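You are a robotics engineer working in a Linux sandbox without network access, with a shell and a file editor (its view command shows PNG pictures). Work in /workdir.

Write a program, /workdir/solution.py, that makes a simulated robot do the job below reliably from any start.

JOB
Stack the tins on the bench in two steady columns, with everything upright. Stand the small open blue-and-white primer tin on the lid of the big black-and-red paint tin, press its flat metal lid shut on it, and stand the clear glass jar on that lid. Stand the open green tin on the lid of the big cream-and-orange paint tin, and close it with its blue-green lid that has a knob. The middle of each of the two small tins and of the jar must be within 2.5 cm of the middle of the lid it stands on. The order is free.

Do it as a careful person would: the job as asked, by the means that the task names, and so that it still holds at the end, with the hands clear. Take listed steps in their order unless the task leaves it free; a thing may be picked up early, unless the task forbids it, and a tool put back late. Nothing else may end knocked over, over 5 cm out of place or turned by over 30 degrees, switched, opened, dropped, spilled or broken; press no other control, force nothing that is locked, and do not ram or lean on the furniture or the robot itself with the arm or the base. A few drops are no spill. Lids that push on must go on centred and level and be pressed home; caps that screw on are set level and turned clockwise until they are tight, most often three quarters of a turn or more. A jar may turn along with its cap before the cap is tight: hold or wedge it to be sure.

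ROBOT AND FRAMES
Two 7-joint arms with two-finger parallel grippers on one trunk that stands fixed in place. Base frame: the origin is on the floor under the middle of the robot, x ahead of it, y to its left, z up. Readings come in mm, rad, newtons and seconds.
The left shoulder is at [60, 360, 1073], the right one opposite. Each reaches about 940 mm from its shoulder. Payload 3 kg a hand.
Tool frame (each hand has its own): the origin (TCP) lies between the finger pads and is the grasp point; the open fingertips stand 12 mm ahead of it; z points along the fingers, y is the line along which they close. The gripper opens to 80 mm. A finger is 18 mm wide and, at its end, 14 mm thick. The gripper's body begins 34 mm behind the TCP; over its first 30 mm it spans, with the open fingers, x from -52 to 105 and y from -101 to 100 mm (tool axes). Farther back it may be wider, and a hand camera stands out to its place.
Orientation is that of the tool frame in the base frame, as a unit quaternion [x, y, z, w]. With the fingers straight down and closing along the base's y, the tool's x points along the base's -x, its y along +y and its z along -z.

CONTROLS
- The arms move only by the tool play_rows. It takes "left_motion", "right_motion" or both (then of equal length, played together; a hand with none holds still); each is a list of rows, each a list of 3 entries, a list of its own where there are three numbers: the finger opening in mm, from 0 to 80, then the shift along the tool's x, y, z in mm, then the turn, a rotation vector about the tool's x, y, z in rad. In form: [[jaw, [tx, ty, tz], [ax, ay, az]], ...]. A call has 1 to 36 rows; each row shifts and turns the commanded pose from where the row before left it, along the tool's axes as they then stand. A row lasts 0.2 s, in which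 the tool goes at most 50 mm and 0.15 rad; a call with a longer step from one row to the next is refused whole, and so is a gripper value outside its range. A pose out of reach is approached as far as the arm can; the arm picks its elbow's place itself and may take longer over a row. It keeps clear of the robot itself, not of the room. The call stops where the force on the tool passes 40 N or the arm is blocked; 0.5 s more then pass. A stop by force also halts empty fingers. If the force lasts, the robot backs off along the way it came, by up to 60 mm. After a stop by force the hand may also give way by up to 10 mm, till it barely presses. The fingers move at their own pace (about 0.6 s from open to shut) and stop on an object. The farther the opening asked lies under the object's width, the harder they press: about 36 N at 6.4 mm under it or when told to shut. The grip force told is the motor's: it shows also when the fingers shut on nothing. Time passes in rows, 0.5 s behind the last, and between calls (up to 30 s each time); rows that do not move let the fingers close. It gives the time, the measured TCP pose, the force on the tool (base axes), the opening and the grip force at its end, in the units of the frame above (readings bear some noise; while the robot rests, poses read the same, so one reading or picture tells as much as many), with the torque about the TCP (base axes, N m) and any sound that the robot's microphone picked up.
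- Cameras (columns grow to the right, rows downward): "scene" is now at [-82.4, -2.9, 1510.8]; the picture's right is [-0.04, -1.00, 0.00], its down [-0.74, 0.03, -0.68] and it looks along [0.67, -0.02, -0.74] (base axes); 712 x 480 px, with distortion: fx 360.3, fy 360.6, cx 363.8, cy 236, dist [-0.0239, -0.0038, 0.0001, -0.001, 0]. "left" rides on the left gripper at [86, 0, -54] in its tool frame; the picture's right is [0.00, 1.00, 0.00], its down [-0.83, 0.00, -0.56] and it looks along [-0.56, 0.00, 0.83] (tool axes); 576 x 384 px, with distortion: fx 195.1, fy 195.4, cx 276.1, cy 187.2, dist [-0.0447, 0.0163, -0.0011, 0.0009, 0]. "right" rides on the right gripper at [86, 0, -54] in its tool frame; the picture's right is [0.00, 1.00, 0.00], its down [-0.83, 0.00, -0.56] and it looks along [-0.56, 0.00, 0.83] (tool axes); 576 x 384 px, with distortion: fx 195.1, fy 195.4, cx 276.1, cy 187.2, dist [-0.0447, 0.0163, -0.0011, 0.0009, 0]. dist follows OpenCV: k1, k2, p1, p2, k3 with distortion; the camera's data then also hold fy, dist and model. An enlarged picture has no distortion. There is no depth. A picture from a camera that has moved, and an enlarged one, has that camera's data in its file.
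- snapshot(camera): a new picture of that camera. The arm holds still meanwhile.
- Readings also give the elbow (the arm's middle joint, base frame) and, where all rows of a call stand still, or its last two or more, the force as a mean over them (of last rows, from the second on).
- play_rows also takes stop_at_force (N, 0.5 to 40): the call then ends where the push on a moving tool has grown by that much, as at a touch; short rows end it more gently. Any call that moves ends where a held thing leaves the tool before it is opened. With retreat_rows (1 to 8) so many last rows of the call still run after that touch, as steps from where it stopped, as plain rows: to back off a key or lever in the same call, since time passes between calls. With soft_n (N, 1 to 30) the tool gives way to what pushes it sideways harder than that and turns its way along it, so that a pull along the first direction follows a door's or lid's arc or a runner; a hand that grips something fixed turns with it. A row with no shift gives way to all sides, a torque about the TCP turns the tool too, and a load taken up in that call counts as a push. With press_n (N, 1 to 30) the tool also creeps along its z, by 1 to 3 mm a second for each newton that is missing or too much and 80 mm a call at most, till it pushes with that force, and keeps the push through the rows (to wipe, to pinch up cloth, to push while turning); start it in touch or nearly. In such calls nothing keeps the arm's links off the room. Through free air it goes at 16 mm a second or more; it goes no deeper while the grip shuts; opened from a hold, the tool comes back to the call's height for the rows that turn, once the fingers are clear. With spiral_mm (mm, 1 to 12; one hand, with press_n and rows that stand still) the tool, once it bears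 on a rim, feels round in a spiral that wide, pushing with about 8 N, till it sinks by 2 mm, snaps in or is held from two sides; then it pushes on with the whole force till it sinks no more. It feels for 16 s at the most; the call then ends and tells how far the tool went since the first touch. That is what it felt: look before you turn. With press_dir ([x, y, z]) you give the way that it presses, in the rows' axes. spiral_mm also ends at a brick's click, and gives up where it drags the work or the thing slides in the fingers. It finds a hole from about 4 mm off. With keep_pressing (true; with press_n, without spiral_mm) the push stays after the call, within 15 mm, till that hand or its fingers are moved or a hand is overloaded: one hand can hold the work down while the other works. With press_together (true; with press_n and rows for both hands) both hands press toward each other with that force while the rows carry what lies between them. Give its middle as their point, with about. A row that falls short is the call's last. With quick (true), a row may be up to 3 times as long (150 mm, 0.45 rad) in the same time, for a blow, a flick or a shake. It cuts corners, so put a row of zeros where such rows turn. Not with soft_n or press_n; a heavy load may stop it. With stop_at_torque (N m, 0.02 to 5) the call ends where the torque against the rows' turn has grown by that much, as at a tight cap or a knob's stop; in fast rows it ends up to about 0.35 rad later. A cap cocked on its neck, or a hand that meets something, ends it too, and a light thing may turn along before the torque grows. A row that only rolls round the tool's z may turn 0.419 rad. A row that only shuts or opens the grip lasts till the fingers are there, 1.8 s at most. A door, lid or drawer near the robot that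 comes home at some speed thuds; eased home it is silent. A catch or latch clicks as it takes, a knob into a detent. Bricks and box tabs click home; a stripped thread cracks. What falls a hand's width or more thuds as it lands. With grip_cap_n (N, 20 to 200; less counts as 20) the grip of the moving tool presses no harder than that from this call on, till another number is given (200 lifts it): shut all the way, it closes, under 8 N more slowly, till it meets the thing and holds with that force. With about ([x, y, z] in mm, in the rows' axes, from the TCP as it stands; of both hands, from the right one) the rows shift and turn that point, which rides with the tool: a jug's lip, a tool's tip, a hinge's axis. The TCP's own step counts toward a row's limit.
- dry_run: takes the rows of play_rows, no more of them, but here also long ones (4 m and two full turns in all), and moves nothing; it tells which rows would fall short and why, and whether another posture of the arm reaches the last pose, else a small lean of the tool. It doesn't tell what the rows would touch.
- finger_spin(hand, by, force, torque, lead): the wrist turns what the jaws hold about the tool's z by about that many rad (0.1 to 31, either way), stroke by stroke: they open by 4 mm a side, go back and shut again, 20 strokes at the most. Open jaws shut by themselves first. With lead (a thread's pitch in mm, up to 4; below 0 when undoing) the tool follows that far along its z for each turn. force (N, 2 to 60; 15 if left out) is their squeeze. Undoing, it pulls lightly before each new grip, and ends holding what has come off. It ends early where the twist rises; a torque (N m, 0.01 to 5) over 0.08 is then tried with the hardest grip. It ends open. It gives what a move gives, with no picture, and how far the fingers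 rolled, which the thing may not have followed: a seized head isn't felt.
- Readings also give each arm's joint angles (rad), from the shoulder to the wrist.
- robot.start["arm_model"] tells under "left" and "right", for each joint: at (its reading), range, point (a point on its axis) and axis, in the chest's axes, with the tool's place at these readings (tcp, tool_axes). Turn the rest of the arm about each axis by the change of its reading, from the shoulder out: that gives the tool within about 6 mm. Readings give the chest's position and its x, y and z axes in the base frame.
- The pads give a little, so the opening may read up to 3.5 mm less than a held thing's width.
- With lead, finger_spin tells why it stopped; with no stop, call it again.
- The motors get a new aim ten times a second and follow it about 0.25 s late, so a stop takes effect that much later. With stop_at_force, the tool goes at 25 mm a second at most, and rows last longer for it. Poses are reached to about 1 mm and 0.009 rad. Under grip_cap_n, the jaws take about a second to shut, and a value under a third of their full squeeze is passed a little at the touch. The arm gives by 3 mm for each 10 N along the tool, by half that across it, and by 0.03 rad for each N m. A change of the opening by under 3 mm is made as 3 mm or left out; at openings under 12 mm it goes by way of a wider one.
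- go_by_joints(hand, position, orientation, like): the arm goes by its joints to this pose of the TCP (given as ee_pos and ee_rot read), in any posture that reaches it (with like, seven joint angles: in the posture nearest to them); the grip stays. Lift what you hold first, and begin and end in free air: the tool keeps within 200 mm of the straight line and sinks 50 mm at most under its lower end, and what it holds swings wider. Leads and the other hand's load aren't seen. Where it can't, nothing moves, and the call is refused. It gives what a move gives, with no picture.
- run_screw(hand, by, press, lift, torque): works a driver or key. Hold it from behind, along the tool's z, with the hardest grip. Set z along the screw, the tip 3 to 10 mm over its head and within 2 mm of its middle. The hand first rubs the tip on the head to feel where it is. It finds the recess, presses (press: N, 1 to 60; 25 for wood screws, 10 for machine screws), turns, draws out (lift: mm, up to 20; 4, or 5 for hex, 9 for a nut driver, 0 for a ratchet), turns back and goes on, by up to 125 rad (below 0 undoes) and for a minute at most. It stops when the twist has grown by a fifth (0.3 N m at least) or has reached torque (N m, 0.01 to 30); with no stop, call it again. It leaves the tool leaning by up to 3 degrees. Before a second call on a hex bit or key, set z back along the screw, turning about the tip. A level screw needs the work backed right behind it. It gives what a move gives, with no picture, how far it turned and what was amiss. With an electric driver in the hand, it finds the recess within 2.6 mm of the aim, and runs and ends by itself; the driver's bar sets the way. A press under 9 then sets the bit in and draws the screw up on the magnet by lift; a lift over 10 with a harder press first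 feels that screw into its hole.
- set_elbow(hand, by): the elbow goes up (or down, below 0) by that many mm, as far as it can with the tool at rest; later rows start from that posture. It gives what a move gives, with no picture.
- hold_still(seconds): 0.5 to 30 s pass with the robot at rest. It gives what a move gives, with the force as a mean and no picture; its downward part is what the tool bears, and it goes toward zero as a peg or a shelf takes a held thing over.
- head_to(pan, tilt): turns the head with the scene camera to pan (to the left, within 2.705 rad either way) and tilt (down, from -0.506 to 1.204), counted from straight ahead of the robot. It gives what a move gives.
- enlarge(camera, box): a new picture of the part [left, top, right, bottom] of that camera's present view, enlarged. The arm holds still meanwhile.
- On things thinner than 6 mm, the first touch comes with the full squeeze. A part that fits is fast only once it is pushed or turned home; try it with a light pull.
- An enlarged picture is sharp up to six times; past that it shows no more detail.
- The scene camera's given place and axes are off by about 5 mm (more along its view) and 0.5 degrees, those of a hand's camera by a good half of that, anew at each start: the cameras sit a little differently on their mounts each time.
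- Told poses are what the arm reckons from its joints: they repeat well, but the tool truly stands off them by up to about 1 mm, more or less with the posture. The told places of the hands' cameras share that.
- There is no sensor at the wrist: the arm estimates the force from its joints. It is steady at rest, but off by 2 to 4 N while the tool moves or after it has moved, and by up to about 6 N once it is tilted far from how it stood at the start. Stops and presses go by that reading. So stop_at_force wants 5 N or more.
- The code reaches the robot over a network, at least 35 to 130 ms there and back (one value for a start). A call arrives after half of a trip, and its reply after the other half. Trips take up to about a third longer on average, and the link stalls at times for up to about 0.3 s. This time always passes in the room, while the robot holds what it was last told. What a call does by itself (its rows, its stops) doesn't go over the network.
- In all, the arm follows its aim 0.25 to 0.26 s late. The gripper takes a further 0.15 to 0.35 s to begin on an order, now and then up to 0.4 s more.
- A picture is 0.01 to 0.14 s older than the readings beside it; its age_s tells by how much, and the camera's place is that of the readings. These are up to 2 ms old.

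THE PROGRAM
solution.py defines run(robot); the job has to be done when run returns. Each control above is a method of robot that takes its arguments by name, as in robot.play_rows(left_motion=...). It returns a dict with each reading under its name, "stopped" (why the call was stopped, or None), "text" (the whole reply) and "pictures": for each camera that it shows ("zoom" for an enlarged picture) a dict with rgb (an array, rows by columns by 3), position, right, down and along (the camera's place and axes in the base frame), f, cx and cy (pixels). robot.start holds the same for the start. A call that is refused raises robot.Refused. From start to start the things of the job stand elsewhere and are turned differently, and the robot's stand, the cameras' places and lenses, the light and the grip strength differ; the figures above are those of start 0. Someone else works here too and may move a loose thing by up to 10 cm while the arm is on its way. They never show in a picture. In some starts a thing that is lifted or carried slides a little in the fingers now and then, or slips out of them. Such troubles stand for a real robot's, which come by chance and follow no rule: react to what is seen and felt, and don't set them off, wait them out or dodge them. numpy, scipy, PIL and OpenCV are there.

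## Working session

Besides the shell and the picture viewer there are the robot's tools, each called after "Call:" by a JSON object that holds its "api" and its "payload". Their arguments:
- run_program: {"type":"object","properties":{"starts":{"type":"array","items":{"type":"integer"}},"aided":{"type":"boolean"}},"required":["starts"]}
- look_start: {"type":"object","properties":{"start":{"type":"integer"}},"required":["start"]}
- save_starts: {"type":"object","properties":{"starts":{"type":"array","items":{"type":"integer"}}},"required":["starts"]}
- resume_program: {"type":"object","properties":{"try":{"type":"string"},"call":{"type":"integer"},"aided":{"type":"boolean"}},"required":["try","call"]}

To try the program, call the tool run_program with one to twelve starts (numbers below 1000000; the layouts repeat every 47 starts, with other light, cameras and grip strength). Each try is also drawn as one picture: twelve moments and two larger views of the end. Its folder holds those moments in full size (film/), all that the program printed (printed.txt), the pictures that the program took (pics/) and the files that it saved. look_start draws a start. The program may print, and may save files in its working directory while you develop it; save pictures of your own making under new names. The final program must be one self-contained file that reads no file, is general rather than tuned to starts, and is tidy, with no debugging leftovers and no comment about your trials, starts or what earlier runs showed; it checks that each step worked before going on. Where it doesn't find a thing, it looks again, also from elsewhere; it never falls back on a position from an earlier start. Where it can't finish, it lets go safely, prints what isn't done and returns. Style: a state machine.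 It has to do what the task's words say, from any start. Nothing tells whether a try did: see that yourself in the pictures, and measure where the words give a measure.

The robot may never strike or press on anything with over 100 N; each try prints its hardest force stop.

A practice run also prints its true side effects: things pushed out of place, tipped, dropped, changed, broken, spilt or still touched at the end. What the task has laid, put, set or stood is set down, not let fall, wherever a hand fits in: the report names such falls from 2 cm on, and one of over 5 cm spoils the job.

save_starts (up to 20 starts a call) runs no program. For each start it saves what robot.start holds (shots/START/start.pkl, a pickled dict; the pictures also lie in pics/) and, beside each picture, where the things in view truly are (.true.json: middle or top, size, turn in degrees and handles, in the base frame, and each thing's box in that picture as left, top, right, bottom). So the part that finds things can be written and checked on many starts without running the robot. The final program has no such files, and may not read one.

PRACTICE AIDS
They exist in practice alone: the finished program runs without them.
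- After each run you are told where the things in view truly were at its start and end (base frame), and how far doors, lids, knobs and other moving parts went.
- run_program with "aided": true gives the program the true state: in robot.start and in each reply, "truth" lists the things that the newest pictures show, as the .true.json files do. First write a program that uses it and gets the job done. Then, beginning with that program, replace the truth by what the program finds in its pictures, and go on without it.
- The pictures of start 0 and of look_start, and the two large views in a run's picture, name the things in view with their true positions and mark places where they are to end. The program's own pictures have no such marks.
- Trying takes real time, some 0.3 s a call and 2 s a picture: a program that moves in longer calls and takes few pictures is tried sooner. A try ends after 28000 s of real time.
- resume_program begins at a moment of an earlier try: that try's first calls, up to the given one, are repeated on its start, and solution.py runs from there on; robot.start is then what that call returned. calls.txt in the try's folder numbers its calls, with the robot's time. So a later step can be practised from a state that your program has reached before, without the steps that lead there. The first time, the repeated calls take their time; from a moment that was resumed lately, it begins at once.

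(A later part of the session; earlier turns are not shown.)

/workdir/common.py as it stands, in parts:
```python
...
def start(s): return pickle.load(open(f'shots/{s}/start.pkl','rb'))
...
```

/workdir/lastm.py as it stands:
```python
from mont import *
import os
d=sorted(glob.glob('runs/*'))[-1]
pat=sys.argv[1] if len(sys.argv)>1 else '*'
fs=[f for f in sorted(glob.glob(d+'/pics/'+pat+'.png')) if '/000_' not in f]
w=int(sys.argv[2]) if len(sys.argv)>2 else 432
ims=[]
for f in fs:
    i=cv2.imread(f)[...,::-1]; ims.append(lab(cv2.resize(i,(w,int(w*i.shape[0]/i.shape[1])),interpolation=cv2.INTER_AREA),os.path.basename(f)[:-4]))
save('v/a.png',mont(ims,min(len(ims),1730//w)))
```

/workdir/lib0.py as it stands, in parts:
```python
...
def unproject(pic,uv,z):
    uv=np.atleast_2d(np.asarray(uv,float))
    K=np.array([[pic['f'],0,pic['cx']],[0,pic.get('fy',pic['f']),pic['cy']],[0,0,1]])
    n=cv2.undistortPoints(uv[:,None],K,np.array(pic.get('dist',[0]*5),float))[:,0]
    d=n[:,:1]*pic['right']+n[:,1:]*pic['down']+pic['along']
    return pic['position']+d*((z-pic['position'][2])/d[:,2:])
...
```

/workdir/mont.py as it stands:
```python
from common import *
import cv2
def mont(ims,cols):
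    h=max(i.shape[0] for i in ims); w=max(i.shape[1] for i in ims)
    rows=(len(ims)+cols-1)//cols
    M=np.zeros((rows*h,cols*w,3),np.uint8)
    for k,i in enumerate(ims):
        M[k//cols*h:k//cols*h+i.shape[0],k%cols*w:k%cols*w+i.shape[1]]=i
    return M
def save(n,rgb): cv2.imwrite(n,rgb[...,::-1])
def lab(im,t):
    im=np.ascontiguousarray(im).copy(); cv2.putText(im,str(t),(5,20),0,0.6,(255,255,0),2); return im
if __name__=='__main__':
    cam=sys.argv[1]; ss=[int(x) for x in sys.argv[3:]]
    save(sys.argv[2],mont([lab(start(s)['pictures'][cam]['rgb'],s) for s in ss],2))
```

```bash
cd /workdir; d=$(ls -d runs/* | tail -1); cat $d/log.txt; python3 lastm.py '*' 570; python3 -c "
from common import *
from lib0 import *
print(unproject(start(0)['pictures']['scene'],[[200,407],[520,397]],740))"
```

```text
[]
   4.4 right go [ 430 -430 1180] -> [430.9, -429.8, 1180.2] F [-0.1, 0.3, -0.1] T [-0.03, -0.11, 0.09] w 80.0 0.1 []
400 -30 [-0.89  0.19 -0.45  3.03  1.28  1.63 -1.66] 1.767559045553915e-13
   7.7 left joints -> [272.9, 439.9, 894.1] F [1.0, 2.9, -4.1] T [-0.01, -0.59, -0.55] w 80.0 0.0 []
[-0.84, 0.202, -0.499, 3.03, 1.279, 1.646, -1.663]
{'stopped': None, 'text': "left hand would fall short: row 1, 2, 3, 4 (row 1: the arm would meet the robot's body; short by 69.0 mm and 0.0 rad; another posture of the arm reaches the last pose)", 'left hand would fall short': "row 1, 2, 3, 4 (row 1: the arm would meet the robot's body; short by 69.0 mm and 0.0 rad; another posture of the arm reaches the last pose)", 'pictures': {}}
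400 -48 [-0.83  0.27 -0.38  2.82  1.11  1.69 -1.55] 8.51532294953743e-13
   9.3 left joints -> [288.1, 459.7, 893.9] F [2.0, 2.8, -3.1] T [-0.32, -0.38, -0.55] w 80.0 0.3 []
[-0.824, 0.269, -0.387, 2.822, 1.11, 1.693, -1.552]
{'stopped': None, 'text': 'every row is in reach', 'every row is in reach': '', 'pictures': {}}
480 -40 [-0.92  0.33 -0.43  2.71  1.12  1.75 -1.51] 9.317884531595433e-13
  10.7 left joints -> [280.7, 531.4, 894.1] F [0.4, 3.0, -4.3] T [-0.2, -0.69, -0.45] w 80.0 0.0 []
[-0.906, 0.33, -0.45, 2.705, 1.122, 1.756, -1.508]
{'stopped': None, 'text': 'every row is in reach', 'every row is in reach': '', 'pictures': {}}
300 35 [ 1.11  0.21  0.24  2.93 -1.19  1.62  1.58] 6.290569769653067e-13
  16.0 left joints -> [276.8, 254.0, 893.9] F [0.7, 5.6, -1.7] T [0.21, -0.33, -0.78] w 80.0 0.0 []
[1.073, 0.215, 0.271, 2.927, -1.192, 1.627, 1.588]
{'stopped': None, 'text': "left hand would fall short: row 1, 2 (row 1: the arm would meet the robot's body; short by 27.0 mm and 0.0 rad; another posture of the arm reaches the last pose)", 'left hand would fall short': "row 1, 2 (row 1: the arm would meet the robot's body; short by 27.0 mm and 0.0 rad; another posture of the arm reaches the last pose)", 'pictures': {}}
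300 48 [ 1.16  0.27  0.1   2.78 -1.05  1.64  1.5 ] 3.917355396593582e-13
  17.3 left joints -> [288.6, 240.5, 893.7] F [0.1, 2.4, -2.3] T [0.33, -0.22, -0.57] w 80.0 0.0 []
[1.162, 0.269, 0.098, 2.777, -1.052, 1.642, 1.501]
{'stopped': None, 'text': "left hand would fall short: row 1, 2 (row 1: the arm would meet the robot's body; short by 23.0 mm and 0.0 rad; another posture of the arm reaches the last pose)", 'left hand would fall short': "row 1, 2 (row 1: the arm would meet the robot's body; short by 23.0 mm and 0.0 rad; another posture of the arm reaches the last pose)", 'pictures': {}}
[[ 163.09204822  321.83945967  740.        ]
 [ 158.8603085  -336.17406377  740.        ]]
```

View /workdir/v/a.png

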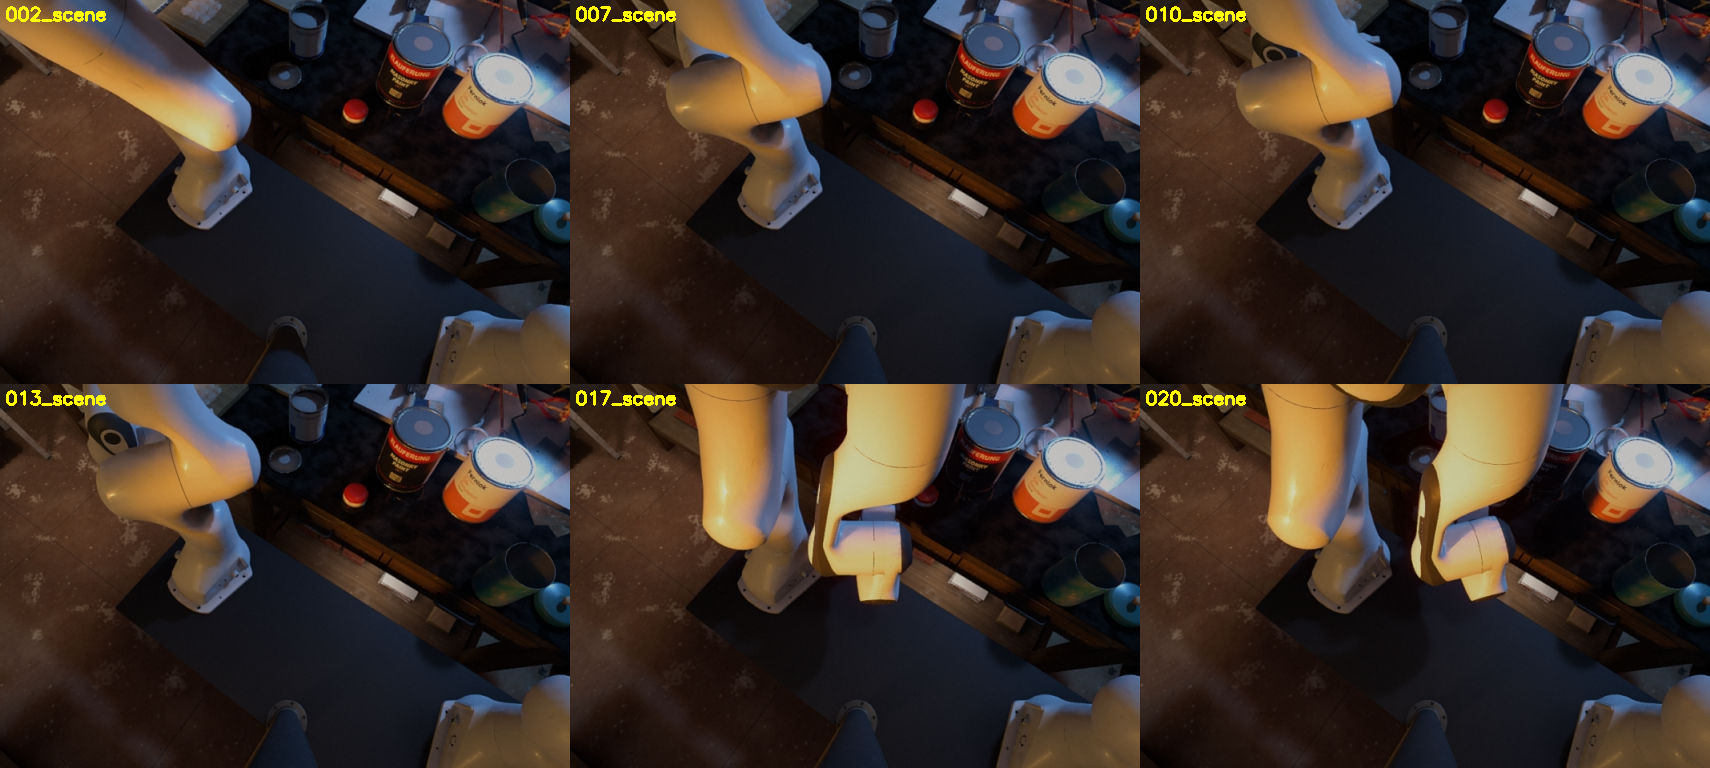

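```bash
cd /workdir && ls && cat lib0.py && cat common.py && cat mont.py && cat lastm.py
```

```text
common.py
e1.py
e2.py
e3.py
e4.py
e5.py
e6.py
e7.py
e8.py
lastm.py
lib0.py
mont.py
pics
runs
shots
solution.py
start0
summ.py
t1.py
t10.py
t11.py
t12.py
t2.py
t3.py
t4.py
t5.py
t6.py
t7.py
t8.py
t9.py
v
vis.py
import numpy as np, cv2, pickle
from scipy.spatial.transform import Rotation as Rot
def unit(v):
    v=np.asarray(v,float); return v/np.linalg.norm(v)
def down(yaw=0.0):
    return Rot.from_euler('z',yaw).as_matrix()@np.diag([-1.,1,-1])
def frame(z,y):
    z=unit(z); y=np.asarray(y,float); y=unit(y-z*(y@z)); return np.c_[np.cross(y,z),y,z]
def key_things(things):
    out={}; big=[]
    for t in things:
        if 'size' not in t: continue
        n=t['name']; sz=t['size']
        if n=='primer tin': out['primer']=t
        elif n=='brush jar': out['jar']=t
        elif n=='spacer tin': out['green']=t
        elif n=='setting timer': out['timer']=t
        elif n=='lid':
            m=max(sz)
            if m>130:
                if not any(np.linalg.norm(np.subtract(b['centre'],t['centre']))<20 for b in big): big.append(t)
            elif 'handles' in t: out['klid']=t
            else: out['flid']=t
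    big.sort(key=lambda t:-t['centre'][1])
    if len(big)==2: out['black'],out['cream']=big
    return out
class B:
    def __init__(s,robot):
        s.r=robot; s.last=robot.start; s.jaw={h:(80. if robot.start[h+'_width']>78 else (0. if robot.start[h+'_grasp_force']>3 else robot.start[h+'_width'])) for h in('left','right')}; s.n=0
    def pose(s,h):
        return np.array(s.last[h+'_ee_pos'],float),Rot.from_quat(s.last[h+'_ee_rot']).as_matrix()
    def rows(s,h,way,jaw=None,step=45,ang=0.14,n=None):
        p,R=s.pose(h); out=[]
        jaw=s.jaw[h] if jaw is None else jaw
        for q,Q in way:
            q=np.asarray(q,float); Q=R if Q is None else Q
            rv=Rot.from_matrix(R.T@Q).as_rotvec()
            k=n or int(max(1,np.ceil(np.linalg.norm(q-p)/step),np.ceil(np.linalg.norm(rv)/ang)))
            for i in range(k):
                Ri=R@Rot.from_rotvec(rv*i/k).as_matrix()
                out.append([float(jaw),(Ri.T@(q-p)/k).tolist(),(rv/k).tolist()])
            p,R=q,Q
        return out
    def go(s,h,p,R=None,jaw=None,step=45,ang=0.14,**kw):
        return s.path(h,[(p,R)],jaw,step,ang,**kw)
    def path(s,h,way,jaw=None,step=45,ang=0.14,**kw):
        rows=s.rows(h,way,jaw,step,ang)
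        if jaw is not None: s.jaw[h]=jaw
        for i in range(0,len(rows),36):
            s.last=s.r.play_rows(**{h+'_motion':rows[i:i+36]},**kw)
            if s.last['stopped']: break
        s.say(h,'go %s'%np.round(way[-1][0],1))
        return s.last
    def grip(s,h,jaw,n=1,**kw):
        s.jaw[h]=jaw
        s.last=s.r.play_rows(**{h+'_motion':[[jaw,[0,0,0],[0,0,0]]]*n},**kw); s.say(h,'grip %s'%jaw); return s.last
    def say(s,h,t):
        L=s.last
        log('%6.1f'%L['time_s'],h,t,'->',L[h+'_ee_pos'],'F',L[h+'_force'],'T',L[h+'_ft_torque'],'w',L[h+'_width'],L[h+'_grasp_force'],[l for l in L['text'].split('\n') if not l.startswith(('left_','right_','chest','head','time_s','left joints','right joints'))])
    def snap(s,cam,name=None):
        r=s.r.snapshot(camera=cam); s.shot=r
        return r['pictures'][cam]
    def zoom(s,cam,P,half):
        pic=s.snap(cam); u,v=project(pic,P); d=(np.asarray(P)-pic['position'])@pic['along']; k=half*pic['f']/d
        H,W=pic['rgb'].shape[:2]
        box=[int(max(0,u-k*1.5)),int(max(0,v-k)),int(min(W,u+k*1.5)),int(min(H,v+k))]
        r=s.r.enlarge(camera=cam,box=box); s.shot=r
        return r['pictures']['zoom']
def project(pic,P):
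    d=np.asarray(P,float)-pic['position']
    x=d@pic['right']/(d@pic['along']); y=d@pic['down']/(d@pic['along'])
    if 'dist' in pic:
        k1,k2,p1,p2,k3=pic['dist']; r2=x*x+y*y; g=1+k1*r2+k2*r2*r2+k3*r2**3
        x,y=x*g+2*p1*x*y+p2*(r2+2*x*x),y*g+p1*(r2+2*y*y)+2*p2*x*y
    return np.stack([pic['cx']+pic['f']*x,pic['cy']+pic.get('fy',pic['f'])*y],-1)

def log(*a):
    with open('log.txt','a') as f: print(*a,file=f)
def rodr(a,t):
    x,y,z=a; K=np.array([[0,-z,y],[z,0,-x],[-y,x,0]]); return np.eye(3)+np.sin(t)*K+(1-np.cos(t))*K@K
class Kin:
    def __init__(s,start,h):
        m=start['arm_model'][h]; c=np.array(start['chest position'])
        s.at=np.array(m['at']); s.lo,s.hi=np.array(m['range']).T
        s.pt=np.array(m['point'])+c; s.ax=np.array([unit(a) for a in m['axis']]); s.tcp=np.array(m['tcp'])+c; s.R=np.array(m['tool_axes']).T
    def fk(s,q):
        R=np.eye(3); t=np.zeros(3); P=[];A=[]
        for i in range(7):
            P.append(R@s.pt[i]+t); A.append(R@s.ax[i])
            Q=rodr(s.ax[i],q[i]-s.at[i]); t=t+R@(s.pt[i]-Q@s.pt[i]); R=R@Q
        return R@s.tcp+t,R@s.R,np.array(P),np.array(A)
    def ik(s,p,R,q,it=60,null=0.1):
        q=np.array(q,float); mid=(s.lo+s.hi)/2; half=(s.hi-s.lo)/2
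        for k in range(it):
            p0,R0,P,A=s.fk(q)
            e=np.r_[(p-p0)/300,Rot.from_matrix(R@R0.T).as_rotvec()]
            J=np.r_[np.cross(A,p0-P).T/300,A.T]
            Ji=J.T@np.linalg.inv(J@J.T+1e-3*np.eye(6))
            d=Ji@e
            if k<it-8: d+=(np.eye(7)-Ji@J)@(-null*4*((q-mid)/half)**5)
            d*=min(1,0.4/max(1e-9,abs(d).max())); q=np.clip(q+d,s.lo,s.hi)
        return q,np.linalg.norm(e)*300
def unproject(pic,uv,z):
    uv=np.atleast_2d(np.asarray(uv,float))
    K=np.array([[pic['f'],0,pic['cx']],[0,pic.get('fy',pic['f']),pic['cy']],[0,0,1]])
    n=cv2.undistortPoints(uv[:,None],K,np.array(pic.get('dist',[0]*5),float))[:,0]
    d=n[:,:1]*pic['right']+n[:,1:]*pic['down']+pic['along']
    return pic['position']+d*((z-pic['position'][2])/d[:,2:])
def lean(az,t):
    return Rot.from_euler('z',az,degrees=True).as_matrix()@Rot.from_euler('y',-t,degrees=True).as_matrix()@np.diag([-1.,1,-1])
Z=np.array([0,0,1.])
def tell(b,*ks):
    T=key_things(b.shot['truth'])
    for k in ks: log('   TRUE',k,{a:T[k][a] for a in('centre','tilt','yaw','foot_top_z')} if k in T else None)
    return T
def azv(a): return np.array([np.cos(np.radians(a)),np.sin(np.radians(a)),0])
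import json,pickle,glob,sys
import numpy as np
def key_things(things):
    out={}
    big=[]
    for t in things:
        if 'size' not in t: continue
        n=t['name']; sz=t['size']
        if n=='primer tin': out['primer']=t
        elif n=='brush jar': out['jar']=t
        elif n=='spacer tin': out['green']=t
        elif n=='setting timer': out['timer']=t
        elif n=='lid':
            m=sorted(sz)[1]
            if m>130:
                if not any(abs(b['centre'][1]-t['centre'][1])<20 for b in big): big.append(t)
            elif 'handles' in t: out['klid']=t
            else: out['flid']=t
        elif n in('emulsion tin','masonry paint tin'): pass
        else: out[n]=t
    big.sort(key=lambda t:-t['centre'][1])
    if len(big)==2: out['black'],out['cream']=big
    return out
def truth(s):
    L=[]
    for c in ['scene','left','right']:
        L+=json.load(open(f'shots/{s}/pics/000_{c}.true.json'))['things']
    return key_things(L)
def start(s): return pickle.load(open(f'shots/{s}/start.pkl','rb'))
def starts(): return sorted(int(p.split('/')[1]) for p in glob.glob('shots/*'))
def loadpic(f):
    import cv2
    p=json.load(open(f[:-4]+'.json')); p={k:(np.array(v,float) if isinstance(v,list) else v) for k,v in p.items()}
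    p['rgb']=np.ascontiguousarray(cv2.imread(f)[...,::-1]); return p
from common import *
import cv2
def mont(ims,cols):
    h=max(i.shape[0] for i in ims); w=max(i.shape[1] for i in ims)
    rows=(len(ims)+cols-1)//cols
    M=np.zeros((rows*h,cols*w,3),np.uint8)
    for k,i in enumerate(ims):
        M[k//cols*h:k//cols*h+i.shape[0],k%cols*w:k%cols*w+i.shape[1]]=i
    return M
def save(n,rgb): cv2.imwrite(n,rgb[...,::-1])
def lab(im,t):
    im=np.ascontiguousarray(im).copy(); cv2.putText(im,str(t),(5,20),0,0.6,(255,255,0),2); return im
if __name__=='__main__':
    cam=sys.argv[1]; ss=[int(x) for x in sys.argv[3:]]
    save(sys.argv[2],mont([lab(start(s)['pictures'][cam]['rgb'],s) for s in ss],2))
from mont import *
import os
d=sorted(glob.glob('runs/*'))[-1]
pat=sys.argv[1] if len(sys.argv)>1 else '*'
fs=[f for f in sorted(glob.glob(d+'/pics/'+pat+'.png')) if '/000_' not in f]
w=int(sys.argv[2]) if len(sys.argv)>2 else 432
ims=[]
for f in fs:
    i=cv2.imread(f)[...,::-1]; ims.append(lab(cv2.resize(i,(w,int(w*i.shape[0]/i.shape[1])),interpolation=cv2.INTER_AREA),os.path.basename(f)[:-4]))
save('v/a.png',mont(ims,min(len(ims),1730//w)))
```

```bash
cd /workdir && cat vis.py
```

```text
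import cv2
import numpy as np
from collections import namedtuple
from functools import cached_property
from scipy import ndimage
BENCH=762.
UP=np.array([0,0,1.])
Shape=namedtuple('Shape','radius height rings wall')
BIG=Shape(74.,161.,((23.,160.),(63.,161.),(70.,161.),(74.5,157.)),157.)
SHAPES={
 'black':BIG,'cream':BIG,
 'primer':Shape(53.,117.,((53.3,117.),(45.5,116.)),117.),
 'green':Shape(53.,135.,((52.7,135.),),135.),
 'jar':Shape(37.7,110.,((37.,109.5),),110.),
 'flid':Shape(52.5,3.5,((49.5,3.5),(42.,3.),(16.3,2.)),0.),
 'klid':Shape(56.,44.,((55.5,16.),(11.,40.)),16.),
 'timer':Shape(31.,58.,((31.,53.),),53.),
}
PAR=dict(sig=0.9,fl=1.5,med=7,st=1,sm=0.9,sub=1)
def tensor(im,sigma,pool):
    im=cv2.GaussianBlur(im,(0,0),sigma)
    gx,gy=cv2.Scharr(im,-1,1,0,scale=1/32),cv2.Scharr(im,-1,0,1,scale=1/32)
    t=np.stack([(gx*gx-gy*gy).mean(-1),(2*gx*gy).mean(-1),(gx*gx+gy*gy).mean(-1)],-1)
    return cv2.GaussianBlur(t,(0,0),pool)
def edge_field(im,sigma,seen=None,clear=False):
    steps=0
    if clear:
        plain=cv2.medianBlur(np.clip(im-10,0,255).astype('u1'),PAR['med']).astype('f')+10
        steps=PAR['st']*tensor(plain,sigma,PAR['sm'])[...,2]
        if PAR['sub']: im=im-plain
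    t=tensor(im,sigma,PAR['sm'] if clear else sigma); e=t[...,2]
    floor=PAR['fl']*np.percentile(e if seen is None else e[seen],40)+0.05+steps
    c,s=t[...,0]/(e+floor),t[...,1]/(e+floor); m=np.hypot(c,s)+1e-6
    F=np.stack([c,s,(c*c-s*s)/m,2*c*s/m],-1).astype('f')
    return F if seen is None else F*seen[...,None]
def harmonics(a): return 0.5*np.stack([np.cos(2*a),np.sin(2*a),np.cos(4*a),np.sin(4*a)],-1)
def ring_map(field,r):
    g=np.arange(-int(r)-2,int(r)+3); X,Y=np.meshgrid(g,g); w=np.clip(1.5-abs(np.hypot(X,Y)-r),0,1); w/=w.sum()
    K=(w[...,None]*harmonics(np.arctan2(Y,X))).astype('f')
    return sum(cv2.filter2D(field[...,i],-1,K[...,i],borderType=cv2.BORDER_CONSTANT) for i in range(4))
def peaks(S,xs,ys,n,sep):
    m=(S==ndimage.maximum_filter(S,sep))&(S>0.03); i,j=np.nonzero(m); o=np.argsort(-S[i,j])[:n]
    return [(float(S[i[k],j[k]]),np.array([xs[j[k]],ys[i[k]]])) for k in o]
def arc(r,z,a):
    c,s=np.cos(a),np.sin(a); return np.c_[r*c,r*s,np.full_like(a,z)],np.c_[-s,c,0*a]
class View:
    def __init__(s,pic):
        s.rgb=pic['rgb']; s.eye=np.array(pic['position'],float)
        s.axes=np.array([pic['right'],pic['down'],pic['along']],float)
        s.f=np.array([pic['f'],pic.get('fy',pic['f'])]); s.c=np.array([pic['cx'],pic['cy']]); s.dist=pic.get('dist')
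        s.tone=np.sqrt(s.rgb.astype(np.float32)+10)*16
    @cached_property
    def edges(s): return edge_field(s.tone,PAR['sig'])
    @cached_property
    def lines(s): return edge_field(s.tone,PAR['sig'],clear=True)
    def project(s,P):
        d=(np.asarray(P,float)-s.eye)@s.axes.T
        depth=np.maximum(d[...,2],1e-3)
        x,y=np.clip(d[...,0]/depth,-2.2,2.2),np.clip(d[...,1]/depth,-2.2,2.2)
        if s.dist is not None:
            k1,k2,p1,p2,k3=map(float,s.dist); r2=np.minimum(x*x+y*y,3.6); g=1+r2*(k1+r2*(k2+r2*k3))
            x,y=x*g+2*p1*x*y+p2*(r2+2*x*x),y*g+p1*(r2+2*y*y)+2*p2*x*y
        return np.stack([x,y],-1)*s.f+s.c
    def inside(s,uv):
        h,w=s.rgb.shape[:2]
        return (uv[...,0]>1)&(uv[...,0]<w-2)&(uv[...,1]>1)&(uv[...,1]<h-2)
    def pitch(s,P): return max((np.asarray(P)-s.eye)@s.axes[2],20)/s.f[0]
    def rings(s,shape,z0,xs,ys):
        X,Y=np.meshgrid(xs,ys); res=xs[1]-xs[0]; S=0; last=None
        blur=0.4*res/s.pitch([xs.mean(),ys.mean(),z0+shape.height])
        tone=cv2.GaussianBlur(s.tone,(0,0),blur) if blur>0.5 else s.tone
        for r,z in shape.rings:
            if last is None or abs(z-last)>res:
                uv=s.project(np.stack([X,Y,np.full_like(X,z0+z)],-1)); ok=s.inside(uv); last=z
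                if not ok.any(): return np.zeros(X.shape,'f')
                F=edge_field(cv2.remap(tone,uv.astype('f'),None,1,borderMode=cv2.BORDER_REPLICATE),0.8,ok,shape is SHAPES['jar'])
            S=S+ring_map(F,r/res)
        return S/len(shape.rings)
    def outline(s,shape,foot):
        parts=[arc(r,z,np.linspace(0,2*np.pi,120,endpoint=False)) for r,z in shape.rings]
        weights=[1/len(parts)]*len(parts)
        d=s.eye-foot; far=np.hypot(*d[:2])
        if shape.wall and far>1.15*shape.radius:
            a,half=np.arctan2(d[1],d[0]),np.arccos(shape.radius/far)
            parts.append(arc(shape.radius,0.5,a+np.linspace(-half,half,50))); weights.append(0.25*half*(shape is not SHAPES['jar']))
            z=np.linspace(0.1,0.9,25)*shape.wall
            parts.append((np.vstack([arc(shape.radius,h,a+np.array([-half,half]))[0] for h in z]),np.tile(UP,(50,1)))); weights.append(0.3*half*min(1,shape.wall/100))
        return np.vstack([p for p,_ in parts]),np.vstack([t for _,t in parts]),np.concatenate([np.full(len(p),w/len(p)) for (p,_),w in zip(parts,weights)])/sum(weights)
    def polish(s,shape,foot,span):
        P,T,W=s.outline(shape,foot)
        t=s.project(foot+P+T)-s.project(foot+P-T)
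        H=harmonics(np.arctan2(t[:,0],-t[:,1]))*W[:,None]
        g=np.linspace(-1,1,9); G=np.stack([*np.meshgrid(g,g),np.zeros((9,9))],-1).reshape(-1,3)
        for k in(1,0.3):
            feet=foot+G*span*k
            S=(cv2.remap(s.lines if shape is SHAPES['jar'] else s.edges,s.project(feet[:,None]+P).astype('f'),None,1)*H).sum((1,2))
            foot=feet[S.argmax()]
        return float(S.max()),foot
    def find(s,shape,near,span,n=6):
        res=float(np.clip(s.pitch(near+shape.height*UP),0.7,3))
        xs,ys=(np.arange(c-span,c+span,res) for c in near[:2])
        S=s.rings(shape,near[2],xs,ys)
        return sorted((s.polish(shape,np.r_[p,near[2]],2.2*res) for v,p in peaks(S,xs,ys,n,int(10/res))),key=lambda x:-x[0])
```

View /workdir/start0/pics/000_scene.png

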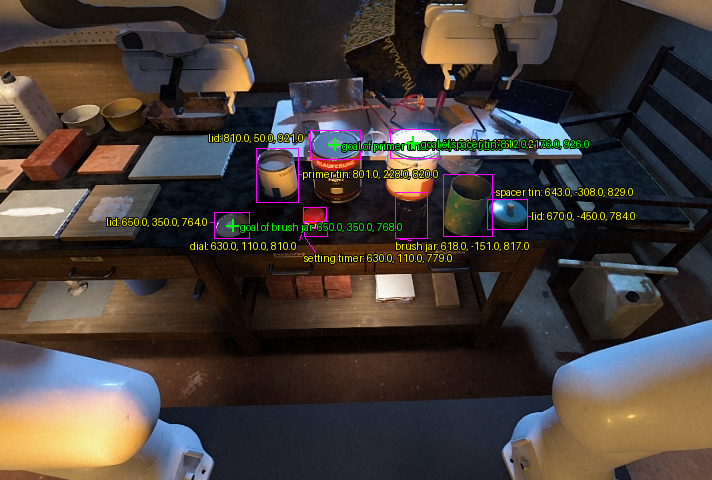

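```bash
cd /workdir && for f in t10.py t11.py t12.py; do echo "## $f"; cat $f; done
```

```text
## t10.py
from mont import *
from vis import *
from scipy.spatial.transform import Rotation as Rot
from scipy.optimize import least_squares
np.set_printoptions(precision=1,suppress=True,linewidth=170)
SHAPES['jar']=Shape(36.8,110.,((36.7,109.5),),110.)
for f in sorted(glob.glob('runs/010_*/data.pkl')):
    O={'left':[],'right':[]}
    for tag,h,k,pic,T,pose in pickle.load(open(f,'rb')):
        if 'hover' not in tag: continue
        kind=tag.split('_')[0]; v=View(pic); c=np.r_[T[kind]['centre'][:2],BENCH]; sh=SHAPES[kind]
        PAR.update(dict(sm=1.8,sig=0.5,fl=0.4,med=9,st=0.6) if kind=='jar' else dict(sig=0.9,fl=float(sys.argv[1])))
        sc,p=v.find(sh,c,100,3)[0]
        O[h].append((kind,v.eye,pose[1],p+sh.rings[0][1]*UP,c))
    for h,key in(('left','flid'),('right','green')):
        def corr(x,o):
            _,eye,R,p,c=o; d=R@Rot.from_rotvec(x[3:6]).apply(R.T@(p-eye)); e=eye+R@x[:3]; return (e+d*(p[2]-e[2])/d[2])[:2]
        cal=[o for o in O[h] if o[0]==key]
        def res(x):
            P=np.array([corr(x,o) for o in cal]); return np.r_[((P-P.mean(0))/0.6).ravel(),x[:3]/2.5,x[3:]/0.004]
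        r=least_squares(res,np.zeros(6),x_scale=[1,1,1,.002,.002,.002])
        print(f[14:16],h[0],r.x[:3],'|',' '.join('%s%s'%(o[0][0],corr(r.x,o)-o[4][:2]) for o in O[h]))
## t11.py
from mont import *
from vis import *
np.set_printoptions(precision=2,suppress=True,linewidth=170)
def label(v,sh,foot):
    d=v.eye-foot; a,z=np.meshgrid(np.arctan2(d[1],d[0])+np.linspace(-1.25,1.25,60),np.linspace(0.04,0.94,40)*sh.wall)
    uv=v.project(foot+np.stack([sh.radius*np.cos(a),sh.radius*np.sin(a),z],-1))
    return cv2.remap(v.rgb,uv.astype('f'),None,1).astype(float)+4
R={}
for s in starts():
    T=truth(s); v=View(start(s)['pictures']['scene'])
    for k in('black','cream','primer','green'):
        sh=SHAPES[k]; c=np.r_[T[k]['centre'][:2],BENCH]
        C=[x for x in v.find(sh,c,130) if np.linalg.norm(x[1]-c)<30]
        L=label(v,sh,C[0][1]); r,g,b=L[...,0],L[...,1],L[...,2]
        red=r/g
        top=np.percentile(red[33:39].mean(0),92); mid=np.percentile(r[20:30].mean(0),8)/np.percentile(r,95)
        low=np.percentile(red[3:12].mean(0),92)
        gr=np.median((g/np.sqrt(r*b))[15:])
        R.setdefault(k,[]).append((top,mid,top/low,gr))
for k,v in R.items(): print(k,'\n',np.percentile(v,[0,5,50,95,100],axis=0).T)
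## t12.py
from mont import *
from vis import *
np.set_printoptions(precision=2,suppress=True,linewidth=170)
def line_scores(v,origin,angles,offsets,reach=220):
    out=[]
    t=np.linspace(-reach,reach,110)
    for a in angles:
        n=np.array([np.cos(a),np.sin(a),0]); al=np.cross(UP,n)
        P=origin-offsets[:,None,None]*n+t[None,:,None]*al
        uv=v.project(P); d=np.gradient(uv,axis=1)
        S=(cv2.remap(v.edges,uv.astype('f'),None,1)*harmonics(np.arctan2(d[...,0],-d[...,1]))).sum((1,2))
        out.append(S/np.maximum(v.inside(uv).sum(1),40))
    return np.array(out)
ims=[]
for f in sorted(glob.glob('runs/010_*/data.pkl')):
    o=''
    for tag,h,k,pic,T,pose in pickle.load(open(f,'rb')):
        if tag not in('flid_wide','flid','flid_hover'): continue
        v=View(pic); c=np.r_[T['flid']['centre'][:2],BENCH]; c=v.find(SHAPES['flid'],c,100)[0][1]
        A=np.radians(np.arange(-3,3,0.4)); O=np.arange(10,200,0.7)
        S=line_scores(v,c,A,O); m=S.max(0); pk=[(int(O[i]),round(m[i],2)) for i in np.nonzero((m==ndimage.maximum_filter1d(m,7))&(m>0.35))[0]]
        o+=' | '+' '.join('%d:%.2f'%x for x in pk[:2])
        if tag=='flid_wide': ims.append(cv2.resize(np.clip(v.tone*1.4-60,0,255).astype('u1'),(345,230)))
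    print(f[14:16],o)
save('v/a.png',mont(ims,5))
```

```bash
cd /workdir && for f in e2.py e3.py e4.py e5.py e6.py e8.py; do echo "## $f"; cat $f; done; ls runs | tail -20
```

```text
## e2.py
def run(robot):
    b=B(robot)
    tr=robot.start['truth']; T=key_things(tr['things'] if isinstance(tr,dict) else tr)
    c=np.array(T['flid']['centre']); h='left'
    b.go(h,[c[0],c[1],800],down(),jaw=0)
    for dx in [0,-25,-52,-80]:
        b.go(h,[c[0]+dx,c[1],790],down())
        b.go(h,[c[0]+dx,c[1],780],down())
        r=b.grip(h,0,n=15,press_n=8)
        if dx==0: print(r['text'])
        b.go(h,[c[0]+dx,c[1],790],down())
    # radial pinch on the flange
    b.go(h,[c[0],c[1]+47,790],down(),jaw=30)
    b.go(h,[c[0],c[1]+47,780],down(),jaw=30)
    b.grip(h,30,n=12,press_n=4)
    b.grip(h,0,n=6)
    b.zoom('scene',c,80)
    p,R=b.pose(h)
    r=b.go(h,p+[0,0,15],step=5); print(r['text'])
    b.zoom('scene',c,80)
    print(key_things(b.shot['truth'])['flid'])
    b.go(h,p,step=5)
    b.grip(h,30)
    b.go(h,p+[0,0,100])
## e3.py
def run(robot):
    b=B(robot)
    T=key_things(robot.start['truth'])
    for h,k,big,top,rad,side in [('left','primer','black',879,48.5,1),('right','green','cream',897,52.5,-1)]:
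        c=np.array(T[k]['centre']); g=np.array(T[big]['centre'])
        R=lean(0,22); off=R[:,1]*rad*side
        P=np.r_[c[:2],top-12]+off
        b.go(h,P+60*Z,R,jaw=40); b.snap(h)
        b.go(h,P,R,stop_at_force=10)
        b.grip(h,0,n=3); b.snap(h); tell(b,k)
        b.go(h,P+20*Z,R,step=6); b.grip(h,0,n=3); b.snap(h); tell(b,k)
        b.go(h,P+180*Z,R,step=20)
        Q=np.r_[g[:2],top-12+161]+off
        b.go(h,Q+19*Z,R,step=20); b.grip(h,0,n=3); b.snap(h); tell(b,k); b.zoom('scene',Q-off-50*Z,130)
        b.go(h,Q-6*Z,R,step=2,stop_at_force=9); b.grip(h,0,n=3); b.snap(h); tell(b,k)
        b.grip(h,35,n=2); b.snap(h); tell(b,k)
        b.go(h,Q+70*Z,R,step=20); b.snap(h); tell(b,k)
        b.go(h,[560,350*side,1150],down())
    h='left'; c=np.array(T['flid']['centre'])
    b.go(h,[c[0]+10,c[1],790],down(),jaw=40)
    b.go(h,[c[0]+10,c[1],780],down())
    b.grip(h,40,n=8,press_n=6)
    p,R=b.pose(h)
    b.go(h,p-[60,0,0],R,step=5,press_n=6)
    p,R=b.pose(h)
    b.go(h,p+80*Z,R); b.snap(h); tell(b,'flid')
## e4.py
def azv(a): return np.array([np.cos(np.radians(a)),np.sin(np.radians(a)),0])
def run(robot):
    b=B(robot); b.shot=robot.start; log(robot.start.keys())
    h='left'; c=np.array([604,350,764.])
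    b.go(h,[c[0]+15,c[1],790],down(),jaw=40)
    b.go(h,[c[0]+15,c[1],780],down())
    b.grip(h,40,n=8,press_n=6)
    p,R=b.pose(h)
    b.go(h,p-[15,0,0],R,step=3,press_n=6)
    p,R=b.pose(h)
    b.go(h,p+80*Z,R); b.snap(h); c=np.array(tell(b,'flid')['flid']['centre'])
    b.go(h,[480,380,1000],R)
    a=azv(-30); R=frame(a,-Z)
    P=c-a*50; P[2]=763.7
    b.last=robot.go_by_joints(hand=h,position=list(P-a*50+200*Z),orientation=list(Rot.from_matrix(R).as_quat()),like=[-1.15,0.7,0.61,2.49,2.06,1.21,-2.01]); b.say(h,'joints'); log(b.last['left_joint angles'])
    b.go(h,P-a*50,R,jaw=30); b.snap(h); log(b.last['left_joint angles'])
    b.go(h,P,R,stop_at_force=8); b.snap(h); b.snap('scene')
    b.grip(h,0,n=3); b.snap(h); tell(b,'flid')
    b.go(h,P+20*Z,R,step=6); b.snap(h); tell(b,'flid')
    b.go(h,P+320*Z,R,step=30); log(b.last['left_joint angles'])
    a=azv(-65); R=frame(a,-Z); g=np.array([812,48,1040.])
    Q=g-a*(53+12+3)+2*Z
    b.go(h,Q+30*Z,R,step=30); log(b.last['left_joint angles']); b.snap(h); tell(b,'flid','primer'); b.zoom('scene',g,100)
    b.go(h,Q+2*Z,R,step=5,stop_at_force=6); b.snap(h); tell(b,'flid','primer')
    b.go(h,Q-4*Z,R,step=1,stop_at_force=5); b.snap(h); tell(b,'flid','primer')
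    b.grip(h,25,n=3); b.snap(h); tell(b,'flid','primer')
    p,_=b.pose(h)
    b.go(h,p-a*50,R,step=10); b.snap(h); tell(b,'flid','primer'); b.zoom('scene',g,100)
## e5.py
def run(robot):
    b=B(robot); b.shot=robot.start
    h='left'; a=azv(-65); g=np.array([812,48,1040.])
    R=frame(a,np.cross(a,Z))
    b.go(h,g-a*110,R,jaw=64); log(b.last['left_joint angles']); b.snap(h)
    d=np.sqrt(53**2-32**2)+12
    b.go(h,g-a*(d+25),R,step=10)
    for e in (6,2,0,-2):
        b.go(h,g-a*(d+e),R,step=2,stop_at_force=6); b.snap(h); tell(b,'flid','primer')
    b.go(h,g-a*110,R,step=10)
    b.go(h,g-a*110+80*Z,R)
    R=lean(-35,25)
    g=np.array(tell(b,'primer')['primer']['centre']); g[2]=1043.5
    tip=R[:,2]*12+R[:,0]*9
    b.go(h,g-tip+60*Z,R,jaw=0); b.snap(h); log(b.last['left_joint angles'])
    b.go(h,g-tip+3*Z,R,step=20)
    for f in (8,15,22,30):
        b.grip(h,0,n=10,press_n=f,press_dir=list(R.T@-Z),keep_pressing=True)
    b.snap(h); log([t for t in b.shot['truth'] if t['name']=='lid'])
    b.go(h,g-tip+60*Z,R); b.snap(h); tell(b,'flid','primer')
    b.go(h,[560,350,1150],down()); b.zoom('scene',g,70)
    h='right'; c=np.array([670,-450,797.]); R=lean(0,25)
    b.go(h,c+80*Z,R,jaw=50); b.snap(h)
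    b.go(h,c+3*Z,R,stop_at_force=8); b.grip(h,0,n=3); b.snap(h); tell(b,'klid')
    b.go(h,c+330*Z,R,step=30); b.snap(h); T=tell(b,'klid')
    off=b.pose(h)[0]-np.r_[T['klid']['centre'][:2],T['klid']['foot_top_z'][0]]
    g=np.array([813,-179,1058.])
    b.go(h,g+off+30*Z,R); b.snap(h); tell(b,'klid','green')
    b.go(h,g+off+3*Z,R,step=10); b.snap(h); tell(b,'klid','green')
    for f in (5,10,20,30):
        b.grip(h,0,n=12,press_n=f,press_dir=list(R.T@-Z),keep_pressing=True); b.shot=b.last; tell(b,'klid','green')
    b.grip(h,50,n=2); b.go(h,g+off+60*Z,R); b.snap(h); tell(b,'klid','green')
    b.go(h,[560,-350,1150],down()); b.zoom('scene',g,70)
## e6.py
def run(robot):
    b=B(robot); b.shot=robot.start; h='right'
    p,R=b.pose(h); b.zoom(h,p,25); tell(b,'klid')
    b.zoom('scene',p-10*Z,60)
    g=np.array([813,-179,1058.]); off=np.array([0.6,0.2,42.1]); q=g+off+30*Z
    for i in range(1,4):
        b.go(h,p+(q-p)*i/3,R,step=15); b.shot=b.last; tell(b,'klid')
        if b.last[h+'_width']<5: return
    b.go(h,g+off+3*Z,R,step=10); b.snap(h); tell(b,'klid','green')
    for f in (5,10,20,30):
        b.grip(h,0,n=12,press_n=f,press_dir=list(R.T@-Z),keep_pressing=True); b.shot=b.last; tell(b,'klid','green')
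    b.grip(h,50,n=2); b.go(h,g+off+80*Z,R); b.snap(h); tell(b,'klid','green')
    b.go(h,[560,-350,1150],down()); b.zoom('scene',g,70)
## e8.py
def run(robot):
    b=B(robot); K=Kin(robot.start,'left'); h='left'
    r=robot.head_to(pan=0.6,tilt=1.2); log(list(r['pictures'])); b.snap('scene')
    b.go('right',[430,-430,1180],down())
    for y,az in((400,-30),(400,-48),(480,-40),(300,35),(300,48)):
        c=np.array([342,y,764.]); a=azv(az); R=frame(a,-Z if az<0 else Z); P=c-a*50
        seed=[-0.8,0.9,0,2.5,1.8,1.4,-1.8] if az<0 else [0.8,0.9,0,2.5,-1.8,1.4,1.4]
        S=P-a*30+130*Z
        q,e=K.ik(S,R,seed); log(y,az,np.round(q,2),e)
        if e>1: continue
        try: b.last=robot.go_by_joints(hand=h,position=list(S),orientation=list(Rot.from_matrix(R).as_quat()),like=list(q))
        except robot.Refused as x: log('refused',x); continue
        b.say(h,'joints'); log(b.last['left_joint angles'])
        g=np.array([560,100,1070.]); a2=azv(-75 if az<0 else 25)
        rows=b.rows(h,[(P-a*30,R),(P,R),(P+130*Z,R),(g-a2*70,frame(a2,R[:,1]))],n=1)
        r=robot.dry_run(left_motion=rows); log({k:v for k,v in r.items() if k not in('truth',)})
        b.snap('scene')
004_start0
005_start0
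006_start0
007_start0
008_start0
009_start0
010_start15
010_start16
010_start2
010_start25
010_start28
010_start32
010_start34
010_start4
010_start43
010_start9
011_start43
```

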